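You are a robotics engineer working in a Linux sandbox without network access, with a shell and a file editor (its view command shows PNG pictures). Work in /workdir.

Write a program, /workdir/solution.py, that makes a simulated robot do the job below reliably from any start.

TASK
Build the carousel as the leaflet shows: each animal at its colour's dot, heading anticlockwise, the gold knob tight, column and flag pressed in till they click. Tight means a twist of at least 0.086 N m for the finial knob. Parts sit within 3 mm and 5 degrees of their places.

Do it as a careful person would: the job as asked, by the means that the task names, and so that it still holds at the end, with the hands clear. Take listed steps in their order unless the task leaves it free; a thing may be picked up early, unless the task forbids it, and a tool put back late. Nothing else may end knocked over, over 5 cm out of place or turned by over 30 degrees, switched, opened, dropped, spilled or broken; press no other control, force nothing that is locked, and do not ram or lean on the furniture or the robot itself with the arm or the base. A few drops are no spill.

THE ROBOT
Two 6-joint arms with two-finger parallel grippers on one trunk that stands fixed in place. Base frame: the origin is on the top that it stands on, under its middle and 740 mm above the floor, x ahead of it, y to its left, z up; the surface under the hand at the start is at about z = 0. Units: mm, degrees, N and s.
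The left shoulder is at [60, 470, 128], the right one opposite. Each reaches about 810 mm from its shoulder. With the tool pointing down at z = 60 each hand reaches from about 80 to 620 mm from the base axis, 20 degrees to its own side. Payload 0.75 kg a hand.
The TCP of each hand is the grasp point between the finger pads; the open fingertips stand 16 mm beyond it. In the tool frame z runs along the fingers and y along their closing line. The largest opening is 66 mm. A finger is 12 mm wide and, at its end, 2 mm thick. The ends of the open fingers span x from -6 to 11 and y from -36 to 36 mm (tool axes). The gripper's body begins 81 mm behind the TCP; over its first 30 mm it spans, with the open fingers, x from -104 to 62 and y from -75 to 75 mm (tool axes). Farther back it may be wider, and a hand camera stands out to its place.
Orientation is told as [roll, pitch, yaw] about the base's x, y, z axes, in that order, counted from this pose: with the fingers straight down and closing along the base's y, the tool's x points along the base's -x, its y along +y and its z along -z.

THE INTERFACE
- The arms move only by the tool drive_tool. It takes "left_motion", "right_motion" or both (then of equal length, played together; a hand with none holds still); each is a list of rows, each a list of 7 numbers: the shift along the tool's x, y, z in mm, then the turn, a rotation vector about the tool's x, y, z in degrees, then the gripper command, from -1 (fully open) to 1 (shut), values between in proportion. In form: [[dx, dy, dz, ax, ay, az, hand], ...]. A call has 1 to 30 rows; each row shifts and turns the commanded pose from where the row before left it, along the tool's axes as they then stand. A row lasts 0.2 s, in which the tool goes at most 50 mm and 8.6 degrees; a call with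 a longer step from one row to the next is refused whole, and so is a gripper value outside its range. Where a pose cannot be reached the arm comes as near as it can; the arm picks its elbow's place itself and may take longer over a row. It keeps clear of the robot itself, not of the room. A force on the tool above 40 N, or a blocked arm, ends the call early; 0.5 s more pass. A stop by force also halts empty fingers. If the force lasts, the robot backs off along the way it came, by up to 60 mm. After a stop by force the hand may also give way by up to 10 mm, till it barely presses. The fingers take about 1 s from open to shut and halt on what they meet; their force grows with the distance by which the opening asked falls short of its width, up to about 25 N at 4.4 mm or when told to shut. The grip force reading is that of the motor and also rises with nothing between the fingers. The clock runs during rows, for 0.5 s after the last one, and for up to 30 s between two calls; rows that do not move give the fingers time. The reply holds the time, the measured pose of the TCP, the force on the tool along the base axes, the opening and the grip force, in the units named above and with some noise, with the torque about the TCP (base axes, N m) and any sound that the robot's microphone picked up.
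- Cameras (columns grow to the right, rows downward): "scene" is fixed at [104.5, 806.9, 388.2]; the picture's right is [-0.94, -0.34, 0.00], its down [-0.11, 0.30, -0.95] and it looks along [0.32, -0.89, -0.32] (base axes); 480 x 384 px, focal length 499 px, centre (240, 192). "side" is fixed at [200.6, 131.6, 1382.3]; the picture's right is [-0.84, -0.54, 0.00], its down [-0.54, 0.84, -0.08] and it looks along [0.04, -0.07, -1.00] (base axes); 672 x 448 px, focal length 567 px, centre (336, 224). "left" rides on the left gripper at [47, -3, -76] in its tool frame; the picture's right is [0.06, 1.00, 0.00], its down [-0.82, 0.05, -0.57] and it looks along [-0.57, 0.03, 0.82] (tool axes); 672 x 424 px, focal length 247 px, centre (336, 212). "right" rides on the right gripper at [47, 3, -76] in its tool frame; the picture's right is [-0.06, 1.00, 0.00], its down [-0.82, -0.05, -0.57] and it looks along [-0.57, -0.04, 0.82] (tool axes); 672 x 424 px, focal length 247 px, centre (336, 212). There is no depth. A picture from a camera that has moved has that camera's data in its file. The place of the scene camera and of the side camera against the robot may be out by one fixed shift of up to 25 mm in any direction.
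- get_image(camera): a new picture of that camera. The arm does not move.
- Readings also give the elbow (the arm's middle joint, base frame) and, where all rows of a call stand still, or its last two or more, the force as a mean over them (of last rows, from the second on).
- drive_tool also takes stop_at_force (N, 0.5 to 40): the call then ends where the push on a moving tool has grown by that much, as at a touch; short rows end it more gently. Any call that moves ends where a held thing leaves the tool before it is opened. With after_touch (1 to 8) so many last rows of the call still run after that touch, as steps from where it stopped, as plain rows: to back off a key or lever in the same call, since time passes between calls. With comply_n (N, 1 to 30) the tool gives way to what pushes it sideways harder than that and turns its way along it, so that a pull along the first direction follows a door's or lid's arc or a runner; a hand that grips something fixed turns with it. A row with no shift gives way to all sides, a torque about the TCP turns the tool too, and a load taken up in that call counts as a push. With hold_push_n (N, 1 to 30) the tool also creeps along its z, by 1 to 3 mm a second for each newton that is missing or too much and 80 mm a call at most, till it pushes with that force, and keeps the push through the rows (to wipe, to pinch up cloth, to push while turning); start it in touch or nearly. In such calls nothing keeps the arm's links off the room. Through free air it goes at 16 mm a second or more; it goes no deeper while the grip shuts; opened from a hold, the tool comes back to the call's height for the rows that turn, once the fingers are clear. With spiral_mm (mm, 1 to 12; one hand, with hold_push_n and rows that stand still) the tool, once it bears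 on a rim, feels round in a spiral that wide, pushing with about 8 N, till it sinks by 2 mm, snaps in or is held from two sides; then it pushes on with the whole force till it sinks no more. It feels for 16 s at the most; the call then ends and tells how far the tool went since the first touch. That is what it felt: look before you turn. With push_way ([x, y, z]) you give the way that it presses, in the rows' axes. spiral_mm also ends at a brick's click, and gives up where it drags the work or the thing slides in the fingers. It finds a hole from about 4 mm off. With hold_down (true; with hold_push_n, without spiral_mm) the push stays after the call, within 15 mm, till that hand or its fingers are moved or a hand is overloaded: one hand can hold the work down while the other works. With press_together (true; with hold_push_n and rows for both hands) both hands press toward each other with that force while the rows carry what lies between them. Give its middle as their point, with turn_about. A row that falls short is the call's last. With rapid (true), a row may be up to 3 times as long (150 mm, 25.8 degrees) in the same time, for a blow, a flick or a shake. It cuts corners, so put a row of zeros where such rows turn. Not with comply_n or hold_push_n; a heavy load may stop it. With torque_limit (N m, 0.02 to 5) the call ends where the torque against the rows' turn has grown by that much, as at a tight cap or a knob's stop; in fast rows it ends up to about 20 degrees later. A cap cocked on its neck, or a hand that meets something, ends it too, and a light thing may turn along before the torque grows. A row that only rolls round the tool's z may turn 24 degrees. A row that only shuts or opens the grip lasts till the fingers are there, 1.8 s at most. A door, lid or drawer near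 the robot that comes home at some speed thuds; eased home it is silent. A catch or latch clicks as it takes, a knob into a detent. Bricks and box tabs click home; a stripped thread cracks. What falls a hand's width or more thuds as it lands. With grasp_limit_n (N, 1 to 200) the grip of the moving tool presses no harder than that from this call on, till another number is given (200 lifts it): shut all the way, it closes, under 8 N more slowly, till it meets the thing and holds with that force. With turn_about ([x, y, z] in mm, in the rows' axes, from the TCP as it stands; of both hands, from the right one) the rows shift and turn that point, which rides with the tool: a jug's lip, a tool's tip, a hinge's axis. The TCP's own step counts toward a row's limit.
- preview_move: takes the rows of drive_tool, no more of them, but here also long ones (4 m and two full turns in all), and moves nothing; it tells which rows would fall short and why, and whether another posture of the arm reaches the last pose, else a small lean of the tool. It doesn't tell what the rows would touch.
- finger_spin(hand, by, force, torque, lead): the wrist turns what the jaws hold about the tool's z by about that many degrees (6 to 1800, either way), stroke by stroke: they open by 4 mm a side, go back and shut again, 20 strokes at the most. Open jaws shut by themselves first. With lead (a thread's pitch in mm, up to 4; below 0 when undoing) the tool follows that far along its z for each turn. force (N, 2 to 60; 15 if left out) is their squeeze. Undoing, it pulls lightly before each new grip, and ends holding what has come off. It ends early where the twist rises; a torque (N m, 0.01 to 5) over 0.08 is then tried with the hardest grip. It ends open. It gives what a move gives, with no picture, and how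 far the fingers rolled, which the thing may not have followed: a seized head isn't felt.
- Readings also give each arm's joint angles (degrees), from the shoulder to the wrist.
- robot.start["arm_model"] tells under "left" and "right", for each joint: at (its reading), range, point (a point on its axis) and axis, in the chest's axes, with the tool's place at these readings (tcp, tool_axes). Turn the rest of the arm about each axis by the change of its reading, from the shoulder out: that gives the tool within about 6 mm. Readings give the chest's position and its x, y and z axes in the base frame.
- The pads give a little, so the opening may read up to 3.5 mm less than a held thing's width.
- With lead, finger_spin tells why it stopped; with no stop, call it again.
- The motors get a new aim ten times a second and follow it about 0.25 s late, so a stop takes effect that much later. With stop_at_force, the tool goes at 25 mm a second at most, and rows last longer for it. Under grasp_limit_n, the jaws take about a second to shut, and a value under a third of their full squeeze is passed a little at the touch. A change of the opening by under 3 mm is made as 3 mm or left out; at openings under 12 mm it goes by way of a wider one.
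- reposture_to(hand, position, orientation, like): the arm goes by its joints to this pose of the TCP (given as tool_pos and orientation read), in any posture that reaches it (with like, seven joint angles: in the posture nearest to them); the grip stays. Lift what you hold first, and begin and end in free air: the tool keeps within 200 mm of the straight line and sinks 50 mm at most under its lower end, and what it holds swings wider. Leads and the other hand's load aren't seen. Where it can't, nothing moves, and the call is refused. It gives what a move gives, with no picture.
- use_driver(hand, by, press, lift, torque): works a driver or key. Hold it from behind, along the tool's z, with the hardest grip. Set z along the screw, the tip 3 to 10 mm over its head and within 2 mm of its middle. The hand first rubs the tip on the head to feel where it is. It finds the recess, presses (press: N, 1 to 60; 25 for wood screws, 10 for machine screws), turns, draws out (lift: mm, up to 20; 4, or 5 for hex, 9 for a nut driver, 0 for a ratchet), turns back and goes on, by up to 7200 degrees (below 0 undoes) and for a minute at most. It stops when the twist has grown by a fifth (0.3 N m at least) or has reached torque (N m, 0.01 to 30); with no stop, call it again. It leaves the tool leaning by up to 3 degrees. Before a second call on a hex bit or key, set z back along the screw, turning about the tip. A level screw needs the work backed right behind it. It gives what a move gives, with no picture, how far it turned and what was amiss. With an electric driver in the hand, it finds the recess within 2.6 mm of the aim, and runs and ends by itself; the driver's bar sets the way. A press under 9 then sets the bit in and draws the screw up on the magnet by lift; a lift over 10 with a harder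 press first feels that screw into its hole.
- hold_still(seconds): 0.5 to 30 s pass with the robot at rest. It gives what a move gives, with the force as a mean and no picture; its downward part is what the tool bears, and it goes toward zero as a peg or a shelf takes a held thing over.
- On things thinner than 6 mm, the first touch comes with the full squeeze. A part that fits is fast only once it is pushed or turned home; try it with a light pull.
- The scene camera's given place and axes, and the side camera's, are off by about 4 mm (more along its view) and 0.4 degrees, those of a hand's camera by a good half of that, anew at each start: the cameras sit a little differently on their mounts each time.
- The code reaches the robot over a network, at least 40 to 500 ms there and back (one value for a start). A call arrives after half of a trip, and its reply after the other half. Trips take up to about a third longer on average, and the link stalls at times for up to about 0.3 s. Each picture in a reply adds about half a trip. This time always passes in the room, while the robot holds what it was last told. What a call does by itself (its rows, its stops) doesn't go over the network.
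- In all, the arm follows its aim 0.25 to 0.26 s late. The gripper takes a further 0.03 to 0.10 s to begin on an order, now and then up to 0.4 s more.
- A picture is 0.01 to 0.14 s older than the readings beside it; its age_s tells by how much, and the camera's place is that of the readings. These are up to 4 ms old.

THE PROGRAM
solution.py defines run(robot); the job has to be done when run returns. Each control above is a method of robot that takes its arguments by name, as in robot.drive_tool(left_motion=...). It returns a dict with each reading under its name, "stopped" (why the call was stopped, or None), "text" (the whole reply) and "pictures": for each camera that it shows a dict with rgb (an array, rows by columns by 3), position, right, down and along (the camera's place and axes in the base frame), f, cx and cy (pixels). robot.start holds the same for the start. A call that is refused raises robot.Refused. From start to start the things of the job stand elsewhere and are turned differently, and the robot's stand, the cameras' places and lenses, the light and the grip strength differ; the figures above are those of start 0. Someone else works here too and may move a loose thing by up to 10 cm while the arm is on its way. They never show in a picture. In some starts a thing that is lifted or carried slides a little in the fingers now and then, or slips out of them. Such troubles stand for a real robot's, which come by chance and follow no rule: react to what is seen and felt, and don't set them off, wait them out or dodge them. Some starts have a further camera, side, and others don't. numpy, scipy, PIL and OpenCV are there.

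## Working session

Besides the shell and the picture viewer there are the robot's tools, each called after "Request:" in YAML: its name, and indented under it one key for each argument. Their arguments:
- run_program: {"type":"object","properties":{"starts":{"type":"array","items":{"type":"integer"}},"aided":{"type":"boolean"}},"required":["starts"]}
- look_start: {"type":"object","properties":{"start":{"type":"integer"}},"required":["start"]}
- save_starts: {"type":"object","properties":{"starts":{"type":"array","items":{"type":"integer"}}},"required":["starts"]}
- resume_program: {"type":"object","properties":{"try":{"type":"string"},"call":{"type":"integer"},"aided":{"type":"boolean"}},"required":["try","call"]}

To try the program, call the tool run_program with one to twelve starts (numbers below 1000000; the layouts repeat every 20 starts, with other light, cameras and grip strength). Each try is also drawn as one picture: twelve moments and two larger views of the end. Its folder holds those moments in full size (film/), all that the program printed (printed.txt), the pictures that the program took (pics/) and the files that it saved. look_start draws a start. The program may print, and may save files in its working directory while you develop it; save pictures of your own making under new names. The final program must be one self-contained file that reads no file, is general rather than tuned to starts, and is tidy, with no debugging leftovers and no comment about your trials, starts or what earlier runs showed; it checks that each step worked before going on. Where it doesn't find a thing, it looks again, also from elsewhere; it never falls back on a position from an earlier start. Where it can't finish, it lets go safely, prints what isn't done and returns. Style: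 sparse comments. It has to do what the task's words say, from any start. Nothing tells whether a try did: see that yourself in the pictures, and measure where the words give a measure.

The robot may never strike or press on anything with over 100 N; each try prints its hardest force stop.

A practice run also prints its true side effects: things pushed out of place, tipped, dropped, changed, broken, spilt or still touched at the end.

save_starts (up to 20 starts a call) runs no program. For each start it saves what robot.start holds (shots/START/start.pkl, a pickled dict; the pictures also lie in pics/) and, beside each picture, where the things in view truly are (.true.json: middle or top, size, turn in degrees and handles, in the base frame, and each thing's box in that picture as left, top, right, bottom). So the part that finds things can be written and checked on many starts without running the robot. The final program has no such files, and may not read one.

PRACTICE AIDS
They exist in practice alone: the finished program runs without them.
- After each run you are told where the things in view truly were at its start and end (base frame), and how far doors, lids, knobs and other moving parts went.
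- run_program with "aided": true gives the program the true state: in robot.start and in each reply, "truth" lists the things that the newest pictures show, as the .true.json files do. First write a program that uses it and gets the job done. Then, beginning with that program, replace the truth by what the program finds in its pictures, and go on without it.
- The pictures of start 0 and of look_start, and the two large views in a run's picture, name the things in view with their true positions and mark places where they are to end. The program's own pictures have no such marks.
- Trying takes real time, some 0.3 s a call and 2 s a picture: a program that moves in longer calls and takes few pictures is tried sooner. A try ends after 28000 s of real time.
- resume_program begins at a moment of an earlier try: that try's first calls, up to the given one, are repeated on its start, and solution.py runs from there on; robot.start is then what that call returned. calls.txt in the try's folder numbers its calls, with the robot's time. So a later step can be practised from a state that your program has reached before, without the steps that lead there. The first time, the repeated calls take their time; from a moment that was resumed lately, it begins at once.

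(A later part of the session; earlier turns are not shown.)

```bash
cd /workdir/dev && cat world.py
```

```text
from kit import *


# ---------------------------------------------------------------- estimate

def skew(v):
    return np.array([[0, -v[2], v[1]], [v[2], 0, -v[0]], [-v[1], v[0], 0]])


def twists_at(p, R):
    """Twists, taken at the base's origin, of shifts along and turns about the axes R at p."""
    return np.block([[R, skew(p) @ R], [np.zeros((3, 3)), R]])


class Belief:
    """One Gaussian over the errors of the arms, the cameras and the things' poses."""

    def __init__(self):
        self.P = np.zeros((0, 0))
        self.nodes = []

    def add(self, node, cov):
        n = len(self.P)
        node.cols = slice(n, n + len(cov))
        self.P = np.pad(self.P, (0, len(cov)))
        self.nodes.append(node)
        self.loosen(node, cov)

    def loosen(self, node, cov, keep=1.0):
        self.P[node.cols] *= keep
        self.P[:, node.cols] *= keep
        self.P[node.cols, node.cols] += cov

    def step(self, dx):
        for node in self.nodes:
            node.shift(dx[node.cols])

    def slope(self, thing, other):
        """How the thing, seen from the other, is nudged by each unknown."""
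        J = np.zeros((6, len(self.P)))
        thing.add_twists(J, 1)
        if other:
            other.add_twists(J, -1)
        J[:3] -= skew(thing.T[:3, 3]) @ J[3:]
        return J

    def doubt(self, thing, other, loose=()):
        """The covariance of the thing as seen from the other, with the play of these things added."""
        G = self.slope(thing, other)
        return G @ self.P @ G.T + sum(G[:, node.cols] @ node.play @ G[:, node.cols].T for node in loose)

    def update(self, thing, other, T, info):
        """Takes in that the thing is at T as seen from the other, with that information matrix."""
        start = other.T
        seen, total = inv(start) @ T, np.zeros(len(self.P))
        for _ in range(3):
            turn = np.kron(np.eye(2), other.T[:3, :3] @ start[:3, :3].T)
            G, L = self.slope(thing, other), turn @ info @ turn.T
            K = self.P @ G.T @ np.linalg.solve(np.eye(6) + L @ G @ self.P @ G.T, L)
            dx = K @ (between(thing.T, other.T @ seen) + G @ total) - total
            self.step(dx)
            total += dx
        self.P -= K @ G @ self.P
        self.P = (self.P + self.P.T) / 2


class Node:
    """A frame with an uncertain pose in its parent's frame."""

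    def __init__(self, belief, cov, local=None, parent=None):
        self.belief, self.parent = belief, parent
        self.local = np.eye(4) if local is None else local
        belief.add(self, cov)

    @property
    def T(self):
        return self.parent.T @ self.local if self.parent else self.local

    def shift(self, d):
        self.local = nudge(self.local, d)

    def add_twists(self, J, sign):
        if self.parent:
            self.parent.add_twists(J, sign)
        J[:, self.cols] += sign * twists_at(self.T[:3, 3], self.parent.T[:3, :3] if self.parent else np.eye(3))


class Tool:
    """A hand's true pose: its reading, put right for joint offsets, sag and the arm's seat."""

    def __init__(self, belief, chain):
        self.chain, self.x = chain, np.zeros(14)
        self.read = self.known = None
        belief.add(self, np.diag(np.r_[np.radians([2.5] * 6 + [1.0] * 5), 1.0, 1.0, 1.0] ** 2))

    def model(self, read):
        q = self.chain.joints(read)
        points, axes, _ = self.chain.frames(q)
        lever = np.cross(axes, apply(read, [-10, 0, -120]) - points)[:, 2] / 1000
        gains = np.c_[np.eye(6), np.diag(lever)[:, 1:5], np.eye(6)[1] * np.sin(q[1]) * 0.3]
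        bent = self.chain.frames(q + gains @ self.x[:11])
        T = pose(self.x[11:]) @ bent[2] @ inv(self.chain.tool(q)) @ read
        return T, np.c_[np.r_[np.cross(bent[0], bent[1]).T, bent[1].T] @ gains, np.eye(6)[:, :3]]

    def reading_for(self, T):
        read = T
        for _ in range(3):
            read = read @ inv(self.model(read)[0]) @ T
        return read

    def set(self, read):
        self.read, self.known = read, None

    @property
    def T(self):
        self.known = self.known or self.model(self.read)
        return self.known[0]

    def shift(self, d):
        self.x, self.known = self.x + d, None

    def add_twists(self, J, sign):
        self.known = self.known or self.model(self.read)
        J[:, self.cols] += sign * self.known[1]


class Thing(Node):
    def __init__(self, belief, name, kind):
        super().__init__(belief, spread(1, 1))
        self.name, self.kind, self.pieces = name, kind, kind.pieces + kind.holder
        self.found = self.missed = self.built = False
        self.play = spread(1, 1)

    def put(self, T, play, parent=None, pivot=None):
        """Sets the pose anew; play is how it may come to differ, in the parent's axes and about the pivot."""
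        self.parent, self.found = parent, True
        self.local = inv(parent.T) @ T if parent else T
        lever = np.eye(6) if pivot is None else twists_at(pivot - self.local[:3, 3], np.eye(3))
        self.play = lever @ play @ lever.T
        self.belief.loosen(self, self.play, 0)

    @property
    def middle(self):
        return apply(self.T, self.kind.middle)


# ---------------------------------------------------------------- pictures

GAMMA = 2.2


def picture_pose(picture):
    U, _, V = np.linalg.svd(np.c_[picture['right'], picture['down'], picture['along']])
    return pose(picture['position'], U @ V)


class View:
    def __init__(self, picture, node):
        self.rgb = np.asarray(picture['rgb'], np.float32)
        self.light = 255 * (self.rgb / 255) ** GAMMA
        self.soft = cv2.GaussianBlur(np.log(self.rgb + 12), (0, 0), 1.2)
        self.f, self.centre = picture['f'], np.array([picture['cx'], picture['cy']]) - 0.5
        self.corner = np.array(self.rgb.shape[1::-1]) - 1
        self.node, self.covered = node, None

    def project(self, X):
        Y = apply(inv(self.node.T), X)
        return Y[..., :2] / np.maximum(Y[..., 2:], 1) * self.f + self.centre

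    def shows(self, uv, border=4):
        return (uv > border).all(-1) & (uv < self.corner - border).all(-1)

    def cover(self, bodies):
        """Marks what these bodies take up of the picture."""
        grid = np.stack(np.meshgrid(*[np.arange(0, n + 4, 4) for n in self.corner]), -1)
        who = cast(bodies, self.node.T[:3, 3], self.rays(grid.reshape(-1, 2)))[2]
        self.covered = (who >= 0).reshape(grid.shape[:2])

    def free(self, uv):
        cell = np.clip(uv / 4 + 0.5, 0, self.corner // 4).astype(int)
        return self.shows(uv) & ~self.covered[cell[..., 1], cell[..., 0]]

    def rays(self, uv):
        return unit(np.c_[(uv - self.centre) / self.f, np.ones(len(uv))]) @ self.node.T[:3, :3].T

    def slopes(self, X, n, origin):
        """Pixels that the points move along n as their body is nudged about the origin."""
        C = self.node.T
        Y = apply(inv(C), X)
        g = np.c_[n, -(n * Y[:, :2]).sum(1) / Y[:, 2]] * (self.f / Y[:, 2:]) @ C[:3, :3].T
        return np.c_[g, np.cross(X - origin, g)]


class Prospect(View):
    """What a camera would take in from another pose."""

    def __init__(self, view, T):
        self.f, self.centre, self.corner = view.f, view.centre, view.corner
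        self.node, self.T = self, T


def sample(image, uv):
    flat = uv.reshape(-1, uv.shape[-2], 2).astype(np.float32)
    out = cv2.remap(image, flat, None, cv2.INTER_LINEAR, borderMode=cv2.BORDER_REPLICATE)
    return out.reshape(uv.shape[:-1] + (3,))


def cast(bodies, eye, D):
    """Depth, paint and number of the body that each ray meets first."""
    depth, paint, who = np.full(len(D), np.inf), np.full(len(D), ANY), np.full(len(D), -1)
    for i, (pieces, T) in enumerate(bodies):
        o, rays = apply(inv(T), eye), D @ T[:3, :3]
        m = np.array([piece.middle for piece in pieces]) - o
        near = np.maximum(m @ rays.T, 0) ** 2 > ((m * m).sum(1) - [piece.size ** 2 for piece in pieces])[:, None]
        for j in np.flatnonzero(near.any(1)):
            k = np.flatnonzero(near[j])
            t = pieces[j].hit(o, rays[k])
            nearer = t < depth[k]
            k = k[nearer]
            depth[k], who[k] = t[nearer], i
            paint[k] = pieces[j].paint_at(o + rays[k] * depth[k, None])
    return depth, paint, who


def edge_weight(count):
    """What one of so many border points tells, in pixels to the power of -2."""
    return 1 / (0.3 ** 2 * (2 + count / 40))


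class Edges:
    """Points on those colour borders of a body that a view should show."""

    def __init__(self, view, pieces, T, others, side=1.5, gap=3.5, border=4):
        eye = view.node.T[:3, 3]
        o = apply(inv(T), eye)
        curves = [p.curves(o, max(1.0, gap * norm(p.middle - o) / view.f)) for p in pieces if p.paint not in VAGUE]
        X, way = np.vstack([c[0] for c in curves]), np.vstack([c[1] for c in curves])
        uv = view.project(apply(T, X))
        k = view.shows(uv, border)
        X, uv = X[k], uv[k]
        W = apply(T, X)
        n = unit(view.project(apply(T, X + 0.1 * way[k])) - uv)[:, ::-1] * [-1, 1]
        across = np.array([-side, side, 0, -side - 3, side + 3])
        rays = view.rays((uv[:, None] + across[:, None] * n[:, None]).reshape(-1, 2))
        depth, paint, who = [a.reshape(-1, 5) for a in cast([(pieces, T)] + others, eye, rays)]
        nearer = np.linalg.norm(W - eye, axis=1)[:, None] - depth
        k = (who[:, :2] == 0).any(1) & (nearer[:, 2] < 2.5) & ~((who != 0) & (nearer > 4))[:, :2].any(1)
        k &= ~((paint == HAND) & (who != 0)).any(1)
        self.weights, size = contrast(paint[:, 0], paint[:, 1])
        k &= size > 0.2
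        self.X, self.n, self.weights = X[k], n[k], self.weights[k] / size[k, None]
        self.backed = (who[k, :2] >= 0).all(1)

    def __len__(self):
        return len(self.X)

    def strength(self, view, uv, k, side):
        step = sample(view.soft, uv + side * self.n[k]) - sample(view.soft, uv - side * self.n[k])
        return np.clip((step * self.weights[k]).sum(-1), -0.4, 0.7)

    def few(self, count):
        return np.linspace(0, len(self) - 1, min(count, len(self))).astype(int)

    def match(self, view, uv, span):
        """Offsets along the normals to the borders that the picture shows, and where there is one."""
        s = np.arange(-span - 3, span + 3.1, 0.5)
        line = uv[:, None] + s[:, None] * self.n[:, None]
        along = (self.n[:, ::-1] * [-1, 1])[:, None]
        C = sum(sample(view.light, line + j * along) for j in (-1, 0, 1)) / 3
        level = (np.log(255 * (C / 255) ** (1 / GAMMA) + 12) * self.weights[:, None]).sum(-1)
        step, s = level[:, 9:-3] - level[:, 3:-9], s[6:-6]
        peak = np.pad((step[:, 1:-1] >= step[:, :-2]) & (step[:, 1:-1] > step[:, 2:]), ((0, 0), (1, 1)))
        score = (peak & (step > 0.25)) * np.minimum(step, 0.7) * np.exp(-0.5 * (s / (0.8 * span)) ** 2)
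        j, rows = score.argmax(1), np.arange(len(uv))
        window = C[rows[:, None], j[:, None] + np.arange(2, 11)]
        window = window - window[:, :1]
        mix = (window * window[:, -1:]).sum(-1) / np.maximum((window[:, -1:] ** 2).sum(-1), 0.01)
        return s[j] + 2.25 - 0.5 * np.clip(mix, -0.1, 1.1).sum(1), score[rows, j] > 0


class Fit:
    """A body's pose in one view, found from a guess and its covariance."""
    FLOOR = spread(0.12, 0.08)

    def __init__(self, view, pieces, guess, doubt, others, rng):
        self.T, self.quality = guess, 0.0
        edges = Edges(view, pieces, self.T, others)
        self.count = len(edges)
        if self.count < 12:
            return
        prior = np.linalg.inv(doubt)
        self.grope(view, edges, doubt, rng)
        for i, span in enumerate((6, 5, 4, 3, 2.5, 2, 2)):
            if i in (2, 5) and apart(drawn, self.T, 0.5, 1) > 1 or i == 0:
                edges, drawn = Edges(view, pieces, self.T, others), self.T
            self.count = len(edges)
            if self.count < 12:
                return
            W = apply(self.T, edges.X)
            offset, found = edges.match(view, view.project(W), span)
            J, d = view.slopes(W, edges.n, self.T[:3, 3]), np.zeros(6)
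            for scale in (span / 2, span / 4, span / 4):
                w = found / (1 + ((offset - J @ d) / scale) ** 2) ** 2 * edge_weight(self.count)
                info, pull = J.T @ (w[:, None] * J), J.T @ (w * offset)
                d = np.linalg.solve(info + prior, pull + prior @ between(self.T, guess))
            origin, self.T = self.T, nudge(self.T, d)
        self.edges, self.good = edges, found & (abs(offset - J @ d) < 0.9)
        self.quality = self.good.mean()
        self.seen = nudge(origin, np.linalg.solve(info + 0.01 * prior, pull + 0.01 * prior @ d))
        self.info = np.linalg.solve(np.eye(6) + info @ self.FLOOR, info)

    @property
    def merit(self):
        return self.quality * self.count / (self.count + 8)

    def grope(self, view, edges, doubt, rng):
        """Tries random poses within the doubt, ever closer round the best so far."""
        k = edges.few(90)
        root, guess = np.linalg.cholesky(doubt), self.T
        arm = edges.X[k] @ guess[:3, :3].T
        blur = np.sqrt(np.mean((view.slopes(arm + guess[:3, 3], edges.n[k], guess[:3, 3]) @ root) ** 2) * 6)
        best, scale = np.zeros(6), 1.3
        while blur * scale > 1.5:
            z = best + scale * np.r_[np.zeros((1, 6)), rng.normal(size=(int(min(2500, 150 * blur * scale)), 6))]
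            d = z @ root.T
            X = guess[:3, 3] + d[:, None, :3] + arm @ Rotation.from_rotvec(d[:, 3:]).as_matrix().transpose(0, 2, 1)
            uv = view.project(X)
            score = (edges.strength(view, uv, k, np.clip(0.4 * blur * scale, 2, 3.5)) * view.shows(uv)).mean(1)
            best, scale = z[np.argmax(score - 0.003 * (z * z).sum(1))], scale * 0.45
        self.T = nudge(guess, root @ best)


def scan(view, pieces, rests, centre, reach, keep):
    """The likeliest poses within reach of a centre, for the given ways to rest."""
    hits, count = [], int(np.ceil(reach / 60))
    tile = 2 * reach / count
    shifts = np.array([(x, y, 0) for x, y in itertools.product(np.arange(-tile / 2, tile / 2, 3.5), repeat=2)])
    for ij in itertools.product(np.arange(count) - (count - 1) / 2, repeat=2):
        middle = centre + tile * np.r_[ij, 0]
        near = shifts[on_table(middle + shifts) & view.shows(view.project(middle + shifts), -40)]
        for rest in rests if len(near) else []:
            T = pose(middle) @ rest
            edges = Edges(view, pieces, T, [], side=2, gap=5, border=-120)
            if len(edges) < 10:
                continue
            k = edges.few(50)
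            uv = view.project(apply(T, edges.X[k]) + near[:, None])
            free = view.free(uv)
            score = (edges.strength(view, uv, k, 2.5) * free).sum(1) / (0.5 * free.sum(1) + 0.5 * len(k) + 6)
            for _ in range(2):
                hits.append((score.max(), pose(near[score.argmax()]) @ T))
                score[np.linalg.norm(near - near[score.argmax()], axis=1) < 25] = -1
    best = []
    for _, T in sorted(hits, key=lambda hit: -hit[0])[:200]:
        if len(best) < keep and all(apart(T, B, 12, 20) > 1 for B in best):
            best.append(T)
    return best


def on_table(X):
    return (X[..., 0] > 60) & (X[..., 0] < 500) & (abs(X[..., 1]) < 620)
```

```bash
cd /workdir/dev && cat motion.py
```

```text
from world import *


# ---------------------------------------------------------------- hands

WIDEST = 66.0
TALLEST = 175.0
WOBBLE = spread(0.25, 0.08)
JOINT_STIFFNESS = np.array([800, 250, 275, 100, 125, 10]) * 1000.0


class Trouble(Exception):
    """A step didn't go as meant."""


def hand_boxes(opening):
    """Low and high corners of boxes round the gripper in its tool frame; the fingers come first."""
    boxes = []
    for z0, z1, x, inner, outer in ((12, 16, 7, 0, 4), (6, 12, 9, 0, 6), (-6, 6, 13, 0, 11), (-20, -6, 18, 1, 16),
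                                    (-36, -20, 24, 1, 20), (-72, -36, 29, 2, 24)):
        boxes += [(-x, opening / 2 + inner, z0, x, opening / 2 + outer, z1),
                  (-x, -opening / 2 - outer, z0, x, -opening / 2 - inner, z1)]
    boxes += [(-25, -76, -100, 20, 76, -71), (-40, -32, -225, 34, 32, -100),
              (-115, -24, -138, -40, 24, -91), (20, -13, -93, 63, 13, -70)]
    return np.array(boxes, float).reshape(-1, 2, 3)


def box_points(boxes, step):
    points = []
    for lo, hi in boxes:
        ticks = [np.linspace(a, b, int((b - a) / step) + 2) for a, b in zip(lo, hi)]
        grid = np.stack(np.meshgrid(*ticks), -1).reshape(-1, 3)
        points.append(grid[((grid == lo) | (grid == hi)).any(1)])
    return np.vstack(points)


def box_distance(boxes, X):
    X = X[(abs(X - [-25, 0, -105]) < [120, 106, 150]).all(1)]
    d = abs(X[:, None] - boxes.mean(1)) - (boxes[:, 1] - boxes[:, 0]) / 2
    return (np.linalg.norm(np.maximum(d, 0), axis=-1) + np.minimum(d.max(-1), 0)).min(initial=99)


def tool_reading(reply, name):
    turn = Rotation.from_euler('xyz', reply[name + '_orientation'], degrees=True)
    return pose(reply[name + '_tool_pos'], turn.as_matrix() @ DOWN_POSE)


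class Slack:
    """How far each joint rests behind its command: a bias, and friction against its last way."""

    def __init__(self):
        friction = np.radians([0.13, 0.8, 0.42, 0.1, 0.25, 0.2])
        self.x = np.c_[np.zeros(6), friction]
        self.P = np.array([np.diag([0.005 ** 2, (0.4 * f) ** 2]) for f in friction])
        self.noise = (0.001 + 0.12 * friction) ** 2

    def lead(self, way):
        return self.x[:, 0] + way * self.x[:, 1]

    def forget(self, deg):
        self.P[:, 0, 0] += np.radians(deg) ** 2

    def learn(self, way, lag, moved):
        for j in np.flatnonzero(abs(way) > 0.9):
            h = np.array([1, way[j]])
            miss = lag[j] - h @ self.x[j]
            self.P[j] += np.diag([0.5, 0.1]) * self.noise[j]
            if moved[j] * way[j] > 0.001 or miss * way[j] > 0:
                gain = self.P[j] @ h / (h @ self.P[j] @ h + self.noise[j])
                self.x[j] += gain * miss
                self.P[j] -= np.outer(gain, h @ self.P[j])
        self.x[:, 1] = np.clip(self.x[:, 1], 0.0005, 0.04)


class Hand:
    def __init__(self, rig, name):
        start = rig.robot.start
        self.rig, self.name = rig, name
        self.chain = Chain(start['arm_model'][name], np.array(start['chest position']))
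        self.side = np.sign(self.chain.shoulder[1])
        self.tool = Tool(rig.belief, self.chain)
        self.tool.set(tool_reading(start, name))
        self.frame = Node(rig.belief, WOBBLE, None, self.tool)
        self.mount = inv(self.tool.read) @ picture_pose(start['pictures'][name])
        self.camera = Node(rig.belief, spread(2.5, 0.3), self.mount, self.frame)
        self.slack = Slack()
        self.command, self.jaws, self.trail, self.held, self.grip = self.tool.read, -1.0, [], None, None
        self.note(start)

    def note(self, reply):
        self.reads(tool_reading(reply, self.name))
        self.opening = reply[self.name + '_opening']
        self.force = np.array(reply[self.name + '_contact_force'])
        self.twist = -self.tool.read[:3, 2] @ reply[self.name + '_wrist_torque']
        self.posture = {'position': list(reply[self.name + '_tool_pos']),
                        'orientation': list(reply[self.name + '_orientation']),
                        'like': list(reply[self.name + '_joint angles'])}

    def reads(self, T):
        """What the arm's model misses is drawn afresh as the arm moves."""
        keep = 0.98 * np.exp(-apart(self.tool.read, T, 60, 15))
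        self.frame.local = blend(np.eye(4), self.frame.local, keep)
        self.rig.belief.loosen(self.frame, WOBBLE * (1 - keep ** 2), keep)
        self.tool.set(T)

    @property
    def T(self):
        return self.frame.T

    @property
    def q(self):
        return self.chain.joints(self.tool.read)

    @staticmethod
    @functools.lru_cache(20)
    def boxes(opening):
        return [block(*box.T.ravel(), HAND) for box in hand_boxes(opening)]

    def joints_for(self, T):
        return self.chain.joints(self.tool.reading_for(T @ inv(self.frame.local)))

    def room(self, T):
        """Degrees to spare in the joints with the tool at T."""
        rough = self.chain.room(self.chain.joints(T))
        return self.chain.room(self.joints_for(T)) if rough > -16 else rough

    def drive(self, commands, rest=0, **options):
        """Plays commanded poses, one a row where they are close enough; False if it was cut short."""
        poses, last = [], self.command
        for T in commands:
            n = int(np.ceil(max(apart(last, T, 45, 8), 1)))
            poses += [blend(last, T, (i + 1) / n) for i in range(n)]
            last = T
        poses += [last] * rest
        for i in range(0, len(poses), 30):
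            steps = [inv(A) @ B for A, B in zip([self.command] + poses[i:], poses[i:i + 30])]
            rows = [[float(v) for v in (*D[:3, 3], *np.degrees(rotvec(D[:3, :3])), self.jaws)] for D in steps]
            reply = self.rig.call('drive_tool', **{self.name + '_motion': rows}, **options)
            self.command = poses[i:i + 30][-1]
            cut = reply['stopped'] or 'out of reach' in reply['text']
            if 'now the measured one' in reply['text']:
                self.command = self.tool.read
            elif cut:
                self.stay()
            self.check_load(reply['text'])
            if cut:
                self.slack.forget(0.4)
                return False
        return True

    def check_load(self, text):
        if self.held and ('left the tool' in text or self.opening < 3):
            part, self.held = self.held, None
            part.put(part.T, part.play)
            part.found = part.missed = False
            raise Trouble(f'the {part.name} slipped out')

    def stay(self):
        """Makes the present pose the commanded one."""
        self.command = self.tool.read
        self.rig.call('reposture_to', hand=self.name, **self.posture)

    def jacobian(self, point):
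        """How each joint shifts a point that rides with the tool, and turns the tool."""
        points, axes, _ = self.chain.frames(self.q)
        return np.r_[np.cross(axes, point - points).T, axes.T]

    def follow(self, path, rest=1, free=True, **options):
        """Goes through joint poses, with each joint's command leading by its friction."""
        trail, way, commands = [self.q], np.zeros(6), []
        for q in path:
            way = np.clip(way + (q - trail[-1]) / np.radians([0.03, 0.05, 0.05, 0.08, 0.08, 0.15]), -1, 1)
            commands.append(self.chain.tool(q + self.slack.lead(way)))
            trail.append(q)
        done = self.drive(commands, rest, **options)
        if done and free:
            self.slack.learn(way, self.chain.joints(self.command) - self.q, self.q - trail[0])
        return done

    def line(self, T, step=12.0, **options):
        start = self.T
        n = int(np.ceil(max(apart(start, T, step, 5), 1)))
        return self.follow([self.joints_for(blend(start, T, (i + 1) / n)) for i in range(n)], **options)

    def roll(self, by, step, lead=0.0, **options):
        """Turns the wrist alone, by that step a row, and advances by the lead with each turn."""
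        turns = np.linspace(0, by, int(np.ceil(abs(by) / step)) + 1)[1:]
        return self.drive([self.command @ pose(UP * lead * turn / 360, rz(turn)) for turn in turns], **options)

    def miss(self, T, point=(0, 0, 0)):
        return apply(T, point) - apply(self.T, point)

    def settle(self, T, point=(0, 0, 0), within=0.5, height=1.5, tries=5):
        """Brings the tool to T till that point of its frame is close enough to its place."""
        for _ in range(tries):
            miss = self.miss(T, point)
            if norm(miss[:2]) < within and abs(miss[2]) < height and norm(between(self.T, T)[3:]) < 0.012:
                return True
            if not self.line(T):
                return False
        return norm(self.miss(T, point)) < 2 * (within + height)

    def open(self, width):
        self.jaws = float(np.clip(1 - 2 * width / WIDEST, -1, 1))
        self.drive([], 1, grasp_limit_n=200)

    def shut(self, force=200):
        self.jaws = 1.0
        self.drive([], 1, grasp_limit_n=force)

    def travel(self, T, opening=None, margin=10.0):
        """Goes to T round whatever is in the way; False where no way is found or it is cut short."""
        route = Space(self).route(self.q, self.joints_for(T), max(opening or 0, self.opening), margin)
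        if route is None:
            return False
        self.trail = route
        if opening is not None:
            self.jaws = float(np.clip(1 - 2 * opening / WIDEST, -1, 1))
        path = []
        for a, b in zip(route, route[1:]):
            n = int(np.ceil(1.4 * strides(self.chain, a, b, 34 if self.held else 42, 7.5))) + 1
            s = (np.arange(n) + 1) / n
            path += [a + (b - a) * share for share in s * s * (3 - 2 * s)]
        return self.follow(path, rest=2)


def strides(chain, a, b, mm, deg):
    way = [chain.tool(a + (b - a) * s) for s in np.linspace(0, 1, 4)]
    return sum(apart(A, B, mm, deg) for A, B in zip(way, way[1:]))


def post(at, radius, height):
    return np.array([[*(polar(radius, a) + at), z] for a in range(0, 360, 20) for z in range(0, height, 20)])


class Space:
    """What a hand has to keep clear of."""
    CORNERS = np.array(list(itertools.product((0, 1), repeat=3)))

    def __init__(self, hand, skip=(), alone=False):
        self.hand, rig = hand, hand.rig
        things = [t for t in rig.things if (t.found or t.missed) and t is not hand.held and t not in skip]
        self.points = np.vstack([apply(t.T, t.kind.cloud) for t in things] + [rig.fixtures])
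        other = rig.other(hand)
        away = UP * 2000 * alone
        joints = other.chain.frames(other.q)[0] + away
        self.partner = apply(other.T, box_points(hand_boxes(other.opening), 25)) + away
        self.partner_links = np.linspace(joints[2], joints[3], 10)
        self.add_partner([])

    def add_partner(self, clouds):
        self.partner = np.vstack([self.partner, *clouds])
        self.tree = cKDTree(np.vstack([self.points, self.partner]))

    def gap(self, T, opening, load=None):
        """The least distance from the arm, with the tool at T, and from its load to anything else."""
        boxes, into, chain = hand_boxes(opening), inv(T), self.hand.chain
        corners = apply(T, boxes[:, self.CORNERS, range(3)].reshape(-1, 3))
        joints = chain.frames(chain.joints(T))[0]
        links = np.vstack([np.linspace(joints[2], joints[3], 10), np.linspace(joints[1], joints[2], 8)[5:]])
        gaps = [box_distance(boxes, apply(into, self.points)),
                corners[:, 2].min() - self.hand.rig.floor + 6,
                (self.hand.rig.back + 0.55 * corners[:, 2] - corners[:, 0]).min() * 0.85,
                box_distance(boxes, apply(into, self.partner)) - 14,
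                np.linalg.norm(corners[:, None] - self.partner_links, axis=-1).min() - 60,
                self.tree.query(links, distance_upper_bound=90)[0].min() - 45,
                np.linalg.norm(links[:, None] - self.partner_links, axis=-1).min() - 105]
        if load is not None:
            X = apply(T, load)
            gaps += [self.tree.query(X, distance_upper_bound=30)[0].min() - 1.5, X[:, 2].min() - 16]
        return min(gaps + [30])

    def route(self, start, goal, opening, margin):
        """Joint poses from start to goal between which the way is clear, from a growing roadmap."""
        hand, chain, rng = self.hand, self.hand.chain, self.hand.rig.rng
        load = apply(hand.held.local, hand.held.kind.cloud[::3]) if hand.held else None

        def gap(q):
            return self.gap(hand.tool.model(chain.tool(q))[0], opening, load)

        ends = [(chain.tool(q)[:3, 3], min(gap(q), margin) - 1.5) for q in (start, goal)]

        def free(q):
            p = chain.tool(q)[:3, 3]
            return gap(q) >= min([margin + 6] + [g + 0.12 * norm(p - e) for e, g in ends])

        def clear(a, b):
            shares = np.linspace(0, 1, int(strides(chain, a, b, 12, 6)) + 3)[1:-1]
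            return all(free(a + (b - a) * s) for s in rng.permutation(shares))

        def moved(q, by):
            T = chain.tool(q)
            for lean in (0, 10, 20, 30):
                swing = rot(np.radians(lean) * np.r_[np.sin(q[0]), -np.cos(q[0]), 0])
                there = chain.joints(pose(T[:3, 3] + by, swing @ T[:3, :3]))
                if chain.room(there) > 0:
                    return there

        nodes, known = [start, goal], {}
        for wave in range(12):
            marks = np.array([np.r_[chain.tool(q)[:3, 3], 200 * q[3:]] for q in nodes])
            cost = np.linalg.norm(marks[:, None] - marks, axis=-1) + 60
            while True:
                for (i, j), good in known.items():
                    cost[i, j] = cost[j, i] = cost[i, j] if good else 0
                before, way = dijkstra(cost, indices=1, return_predecessors=True)[1], [0]
                if before[0] < 0:
                    break
                while way[-1] != 1:
                    way.append(before[way[-1]])
                for leg in zip(way, way[1:]):
                    known[leg] = leg in known or clear(nodes[leg[0]], nodes[leg[1]])
                    if not known[leg]:
                        break
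                else:
                    return [nodes[i] for i in way]
            fresh = [moved(start + (goal - start) * rng.uniform(0.2, 0.8), rng.normal(size=3) * 50 + UP * 90)]
            if wave == 2:
                fresh += hand.trail + [np.r_[goal[:3], start[3:]], np.r_[start[:3], goal[3:]]]
            if wave > 3:
                fresh += [moved(start + (goal - start) * rng.uniform(size=6), rng.normal(size=3) * 60 + UP * 60)]
            for q in (start, goal):
                back = -chain.tool(q)[:3, 2] * rng.uniform(20, 120)
                fresh += [moved(q, UP * (45, 100, 160, 20)[wave % 4] + rng.normal(size=3) * 4 * wave),
                          moved(q, back + rng.normal(size=3) * 10 * wave + UP * 20)]
            nodes += [q for q in fresh if q is not None and free(q)]


class Rig:
    """The robot, and what it believes about itself and the things."""

    def __init__(self, robot):
        self.robot, self.belief, self.rng = robot, Belief(), np.random.default_rng(0)
        self.left, self.right = Hand(self, 'left'), Hand(self, 'right')
        self.hands = self.left, self.right
        self.fixtures = np.vstack([post((0, 0), 55, 500)] + [post(h.chain.shoulder[:2], 70, 150) for h in self.hands])
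        self.things, self.parts, self.clicks, self.votes = [], [], 0, np.zeros(4)
        self.back, self.floor, self.lens = 415.0, TALLEST, {}
        self.plinth = self.canopy = self.stock = None

    def other(self, hand):
        return self.right if hand is self.left else self.left

    def call(self, control, **arguments):
        try:
            reply = getattr(self.robot, control)(**arguments)
        except self.robot.Refused as refusal:
            raise Trouble(f'{control} was refused: {refusal}')
        heard = ' '.join(line for line in reply['text'].splitlines() if line.startswith('heard'))
        self.clicks += 'snap' in heard or 'click' in heard
        for hand in self.hands:
            if hand.name + '_tool_pos' in reply:
                hand.note(reply)
        return reply

    def view(self, hand):
        picture = self.call('get_image', camera=hand.name)['pictures'][hand.name]
        hand.reads(picture_pose(picture) @ inv(hand.mount))
        self.lens[hand.name] = View(picture, hand.camera)
        return self.lens[hand.name]

    def screens(self, thing, but=None):
        """Whatever may hide a thing or stand behind it."""
        return ([(t.pieces, t.T) for t in self.things if t.found and t is not thing]
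                + [(hand.boxes(round(hand.opening)), hand.T) for hand in self.hands if hand is not but])
```

```bash
cd /workdir/dev && cat sight.py plan.py
```

```text
from motion import *


# ---------------------------------------------------------------- looking

STANDING = spread([2.5, 2.5, 0.3], [0.3, 0.3, 2.5])
LYING = spread([2.5, 2.5, 1.5], 3)
MOVED = spread([40, 40, 2.0], [0.3, 0.3, 20])
FALLEN = spread([40, 40, 6.0], [8, 8, 20])
GRIPPED = spread([2.0, 0.5, 2.0], [1.2, 4.0, 1.2])
SEATED = spread([0.3, 0.3, 1.0], [0.7, 0.7, 0.8])
PEG_TURNS = np.arange(-45, 45, 1.0)


def in_sight(view, X, bodies, spare=0.0):
    eye = view.node.T[:3, 3]
    depth = cast(bodies, eye, unit(X - eye).reshape(-1, 3))[0].reshape(X.shape[:-1])
    return view.shows(view.project(X)) & (depth > np.linalg.norm(X - eye, axis=-1) - spare)


def miscount(view, T, bodies):
    """By how many stripes a pole at T has to be shifted along itself for its first and last stripe to be right."""
    front = 5.2 * unit(apply(inv(T), view.node.T[:3, 3]) * [1, 1, 0])
    X = apply(T, STRIPES[:, None] * UP + front)
    shade, shown = sample(view.soft, view.project(X)[None])[0], in_sight(view, X, bodies)
    redness = shade[:, 0] - shade[:, 1]
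    red, white = shown & (redness > max(0.45, 0.6 * np.median(redness[2:5]))), shown & (redness < 0.28)
    return int(red[6] or white[1]) - int(red[0] or white[5])


def fitted(rig, view, thing, guess, doubt):
    others = rig.screens(thing)
    fit = Fit(view, thing.pieces, guess, doubt, others, rig.rng)
    fit.slip = miscount(view, fit.T, others + [(thing.pieces, fit.T)]) if thing.kind is POLE and fit.quality else 0
    fit.quality *= not fit.slip
    return fit


def see(rig, view, thing, *carriers):
    """Fits a thing near where it is believed to be and takes that in; None if too little of it would show."""
    belief, camera, loose = rig.belief, view.node, (thing, *carriers)
    doubt = belief.doubt(thing, camera, loose)
    fit = fitted(rig, view, thing, thing.T, doubt)
    if fit.count < 25:
        return None
    for twin in () if thing.built else thing.kind.twins:
        turned = fitted(rig, view, thing, fit.T @ twin, doubt)
        if turned.merit > max(fit.merit + 0.15, 0.55):
            thing.local, fit = thing.local @ twin, turned
    if fit.quality < 0.45:
        return False
    away = between(thing.T, fit.seen)
    fit.shock = away @ np.linalg.solve(np.eye(6) + fit.info @ belief.doubt(thing, camera), fit.info @ away)
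    for node in loose if fit.shock > 40 else ():
        belief.loosen(node, node.play)
    belief.update(thing, camera, fit.seen, fit.info)
    return True


def see_slid(rig, view, part):
    """Looks for a held part that has slid or swung in the fingers."""
    held = part.local
    for slide in (0, -12, 12):
        part.local = held @ pose(UP * slide)
        rig.belief.loosen(part, 6 * part.play, 0)
        if see(rig, view, part):
            return True
    part.local = held
    return False


def spot(rig, view, thing, regions, play, least=0.45):
    """Searches regions (rests, centre, reach) for a thing and takes in the best match, if that is good enough."""
    belief, camera, kind = rig.belief, view.node, thing.kind
    eye, before = camera.T[:3, 3], (thing.T, thing.play, thing.parent)
    thing.found = False
    view.cover(rig.screens(thing))

    def trial(T):
        thing.put(T, play)
        ray, pinned = unit(thing.middle - eye), np.zeros((6, 6))
        pinned[:3, :3], pinned[5, 5] = (np.eye(3) - np.outer(ray, ray)) / 3 ** 2, np.radians(0.5 * kind.step) ** -2
        fit = fitted(rig, view, thing, T, np.linalg.inv(np.linalg.inv(belief.doubt(thing, camera)) + pinned))
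        taken = any(norm(apply(fit.T, kind.middle) - t.middle) < 18 for t in rig.things if t.found and t is not thing)
        return fit.merit * (not taken) * (fit.count >= 20), T, fit

    def restriped(T, slip):
        shift, ray = T[:3, 2] * slip * (STRIPES[1] - STRIPES[0]), apply(T, kind.middle) - eye
        return pose(shift - ray * shift[2] / ray[2]) @ T

    trials = [trial(T) for region in regions for T in scan(view, thing.pieces, *region, 6)]
    trials += [trial(restriped(T, fit.slip)) for _, T, fit in trials if fit.slip]
    if trials:
        trials += [trial(max(trials, key=lambda t: t[0])[1] @ twin) for twin in kind.twins]
        merit, T, fit = max(trials, key=lambda t: t[0])
        if merit > least:
            thing.put(T, play)
            belief.update(thing, camera, fit.seen, fit.info)
            return True
    thing.put(*before)
    thing.found = False
    return False


def orient(rig, view, plinth):
    """Turns the plinth's estimate by the quarter turns that the dots' colours call for."""
    spots = apply(plinth.T, [[[*polar(76, 90 * k + side), DECK] for side in (0, -20, 20)] for k in range(4)])
    shown = in_sight(view, spots, rig.screens(plinth)).all(1)
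    shades = sample(view.soft, view.project(spots))
    steps, due = shades[:, 0] - shades[:, 1:].mean(1), SHADES[list(DOTS)] - SHADES[WOOD]
    rig.votes += [np.linalg.norm(steps - np.roll(due, k, 0), axis=1) @ shown for k in range(4)]
    turns = int(rig.votes.argmin())
    plinth.local, rig.votes = plinth.local @ pose(R=rz(90 * turns)), np.roll(rig.votes, -turns)


def peg_marks(rig, view, column, T):
    """For each of the peg's possible turns from T, how clearly the picture shows its three upright edges."""
    eye = apply(inv(T), view.node.T[:3, 3])
    facing, around = np.degrees(np.arctan2(eye[1], eye[0])), np.arange(-135, 136.0)
    X = apply(T, [[[*polar(15, facing + a), z] for z in range(2, 15)] for a in around])
    uv, shown = view.project(X), in_sight(view, X, rig.screens(column) + [(COLUMN.pieces[1:], T)], 1)
    across = 0.9 * unit(uv[:, -1:] - uv[:, :1])[..., ::-1] * [-1, 1]
    shade = cv2.GaussianBlur(np.log(view.rgb + 12), (0, 0), 0.5)
    steps = sample(shade, uv + across) - sample(shade, uv - across)
    size = [norm(np.median(step[k], 0)) if k.sum() > 3 else 0 for step, k in zip(steps, shown)]
    near = wrap(PEG_TURNS + 45 - facing, 90)
    corners = [np.tanh(np.interp(near + a, around, size) / full) for a, full in ((0, 0.2), (-90, 0.3), (90, 0.3))]
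    return 2 * corners[0] * np.cos(np.radians(2 * near)) + corners[1] + corners[2]


def aim(hand, target, heading, down, far, high=14, roll=0):
    """The tool pose from which the camera sees the target that many degrees off its axis, away from the fingers."""
    along = (leaning([0, 0, 0], heading, 0) @ hand.mount)[:3, 2]
    sight = np.r_[polar(np.cos(np.radians(down)), heading), -np.sin(np.radians(down))]
    T = leaning([0, 0, 0], heading, np.degrees(np.arcsin(-along[2])) - down + high)
    T = pose(R=rot(sight * np.radians(roll))) @ T
    return pose(target - far * sight - (T @ hand.camera.local)[:3, 3]) @ T


def foresee(view, thing, others, origin):
    """The information that a view should give on a thing's pose about an origin; the room is a poor backdrop."""
    edges = Edges(view, thing.pieces, thing.T, others, gap=7)
    X, eye = apply(thing.T, edges.X), view.node.T[:3, 3]
    clear = edges.backed | on_table(eye + (X - eye) * eye[2] / np.maximum(eye[2] - X[:, 2:], 1))
    J = view.slopes(X, edges.n, origin)
    return J.T @ (J * np.where(clear, 2, 0.6)[:, None]) * edge_weight(2 * len(X)) * (len(X) > 14)


def bearing(hand, point):
    d = point - hand.chain.shoulder
    return np.degrees(np.arctan2(d[1], d[0]))


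def park(hand):
    T = leaning([215, 330 * hand.side, 270], -40 * hand.side, 10)
    if apart(hand.T, T, 30, 15) > 1 and not hand.travel(T, None if hand.held else WIDEST):
        raise Trouble(f'the {hand.name} arm finds no way out')


def overlook(hand, point, turn, down, far, high=14):
    """Takes the camera to about that view of a point, or to the nearest that it can."""
    space, tries = Space(hand), 0
    for swing, lower, farther in sorted(itertools.product((0, -15, 15, -30, 30), (0, -10, 10, -20), (0, 30, 60, 100)),
                                        key=lambda way: abs(way[0]) / 15 + abs(way[1]) / 10 + way[2] / 30):
        T = aim(hand, point, bearing(hand, point) + hand.side * turn + swing, down + lower, far + farther, high)
        if tries < 3 and hand.room(T) > 3 and space.gap(T, WIDEST) > 15:
            tries += 1
            if hand.travel(T, WIDEST, 15):
                return True
    return False
from sight import *


# ---------------------------------------------------------------- planning

LIFT = 35.0
TAKING, LEAVING = 18.0, 8.0
NO_MOVE = np.inf, None, None, None


def standoff(kind, grip):
    """How far the tool has to stay back from a grip for the part to be clear of the fingers."""
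    X = apply(inv(grip.T), kind.cloud)
    return max(35.0, 26 - X[abs(X[:, 0]) < 25, 2].min())


@functools.cache
def clear_grips(kind, upright):
    """The grips that the fingers come to without brushing the part."""
    def clear(grip):
        X, boxes = apply(inv(grip.T), kind.cloud), hand_boxes(grip.width + LEAVING)
        return min(box_distance(boxes, X + UP * back) for back in range(0, 60, 6)) > 1.5

    return [grip for grip in (kind.upright_grips if upright else kind.side_grips) if clear(grip)]


class Planner:
    """Chooses the hand and the grip that take a part from one pose to another."""

    def __init__(self, rig, part):
        self.rig, self.part, self.kind, self.known = rig, part, part.kind, {}
        self.spaces = {hand: Space(hand, [part], alone=True) for hand in rig.hands}

    def remembered(self, key, T, reckon):
        key = (*key, *np.rint(T[:3] * [50, 50, 50, 1]).ravel())
            self.known[key] = reckon()

    def posture(self, hand, T, rise):
        def reckon():
            q = hand.chain.joints(T)
            room = min(hand.room(T), hand.room(above(T, rise))) if hand.chain.room(q) > -8 else -1
            return max(0, 25 - room) / 15 + abs(q[3]) + abs(q[5]) / 2 if room > 0 else np.inf

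        return self.remembered((hand.name, rise), T, reckon)

    def crowding(self, hand, grip, T, rise, spare):
        def reckon():
            back = standoff(self.kind, grip)
            stations = [(behind(T, back * share), grip.width + spare) for share in (0, 0.3, 0.6, 1)]
            gap = min(self.spaces[hand].gap(*station) for station in stations + [(above(T, rise), grip.width)])
            return max(0, 12 - gap) ** 2 / 25 if gap > 1 and hand.room(behind(T, back)) > 0 else np.inf

        return self.remembered((hand.name, rise, spare, grip.width), T, reckon)

    def leaving(self, hand, grip, goals, final):
        """The cheapest (cost, pose) of such goals, for a part that is held so."""
        rise, best = self.kind.depth + self.kind.rise if final else LIFT, (np.inf, None)
        bounds = [(cost + self.posture(hand, goal @ grip.T, rise), goal) for cost, goal in goals]
        for bound, goal in sorted(bounds, key=lambda option: option[0]):
            if bound >= best[0]:
                break
            cost = bound + self.crowding(hand, grip, goal @ grip.T, rise, LEAVING)
            best = (cost, goal) if cost < best[0] else best
        return best

    def moves(self, starts, goals, final):
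        """The cheapest (cost, hand, grip, goal) from each start; None stands for the part as it is held."""
        kind, part, found = self.kind, self.part, []
        leaving = functools.cache(lambda hand, grip: self.leaving(hand, grip, goals, final))
        for start in starts:
            if start is None:
                options = [(0, hand, Grip(inv(part.local), hand.grip.width, 0, hand.grip.final))
                           for hand in self.rig.hands if hand.held is part]
            else:
                ways = clear_grips(kind, bool(tilt_of(start) < 45))
                options = [(grip.cost + self.posture(hand, start @ grip.T, LIFT), hand, grip)
                           for hand in self.rig.hands for grip in ways if grip.final or not final]
            best = NO_MOVE
            for bound, hand, grip in sorted(options, key=lambda option: option[0]):
                if bound < best[0] and (grip.final or not final):
                    cost = bound + (0 if start is None else self.crowding(hand, grip, start @ grip.T, LIFT, TAKING))
                    more, goal = leaving(hand, grip) if cost < best[0] else (np.inf, None)
                    best = (cost + more, hand, grip, goal) if cost + more < best[0] else best
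            found.append(best)
        return found

    def rests(self, lying):
        """Poses in which the part could be left on bare places of the table."""
        kind, rig = self.kind, self.rig
        shapes = [pose(R=rz(yaw)) for yaw in range(0, 360, 30) if kind.stands] + (kind.lying()[::2] if lying else [])
        spots = np.array([(x, y, 0) for x in range(130, int(rig.back) - 25, 15) for y in range(-300, 301, 15)], float)
        room = np.minimum(cKDTree(rig.stock).query(spots[:, :2])[0] - 70,
                          cKDTree(self.spaces[rig.left].points[:, :2]).query(spots[:, :2])[0])
        chosen = []
        for k in np.argsort(-room):
            if len(chosen) < 5 and all(norm(spots[k] - spots[c]) > 45 for c in chosen):
                chosen.append(k)
        return [pose(spots[k]) @ T for T in shapes for k in chosen
                if room[k] > np.linalg.norm(apply(T, kind.hull)[:, :2], axis=1).max() + 5]

    def next_move(self, start, seats):
        """(hand, grip, goal, whether that is a seat), by way of as few rests on the table as will do."""
        goals, final = [(0, seat) for seat in seats], True
        rests = self.rests(start is None or tilt_of(start) > 45)
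        for _ in range(4):
            _, hand, grip, goal = self.moves([start], goals, final)[0]
            if hand:
                return hand, grip, goal, final
            costs = [move[0] for move in self.moves(rests, goals, final)]
            goals, final = [(cost, rest) for cost, rest in zip(costs, rests) if cost < np.inf], False
            rests = [rest for cost, rest in zip(costs, rests) if cost == np.inf]
        raise Trouble(f'neither hand can bring the {self.part.name} to its place')
```

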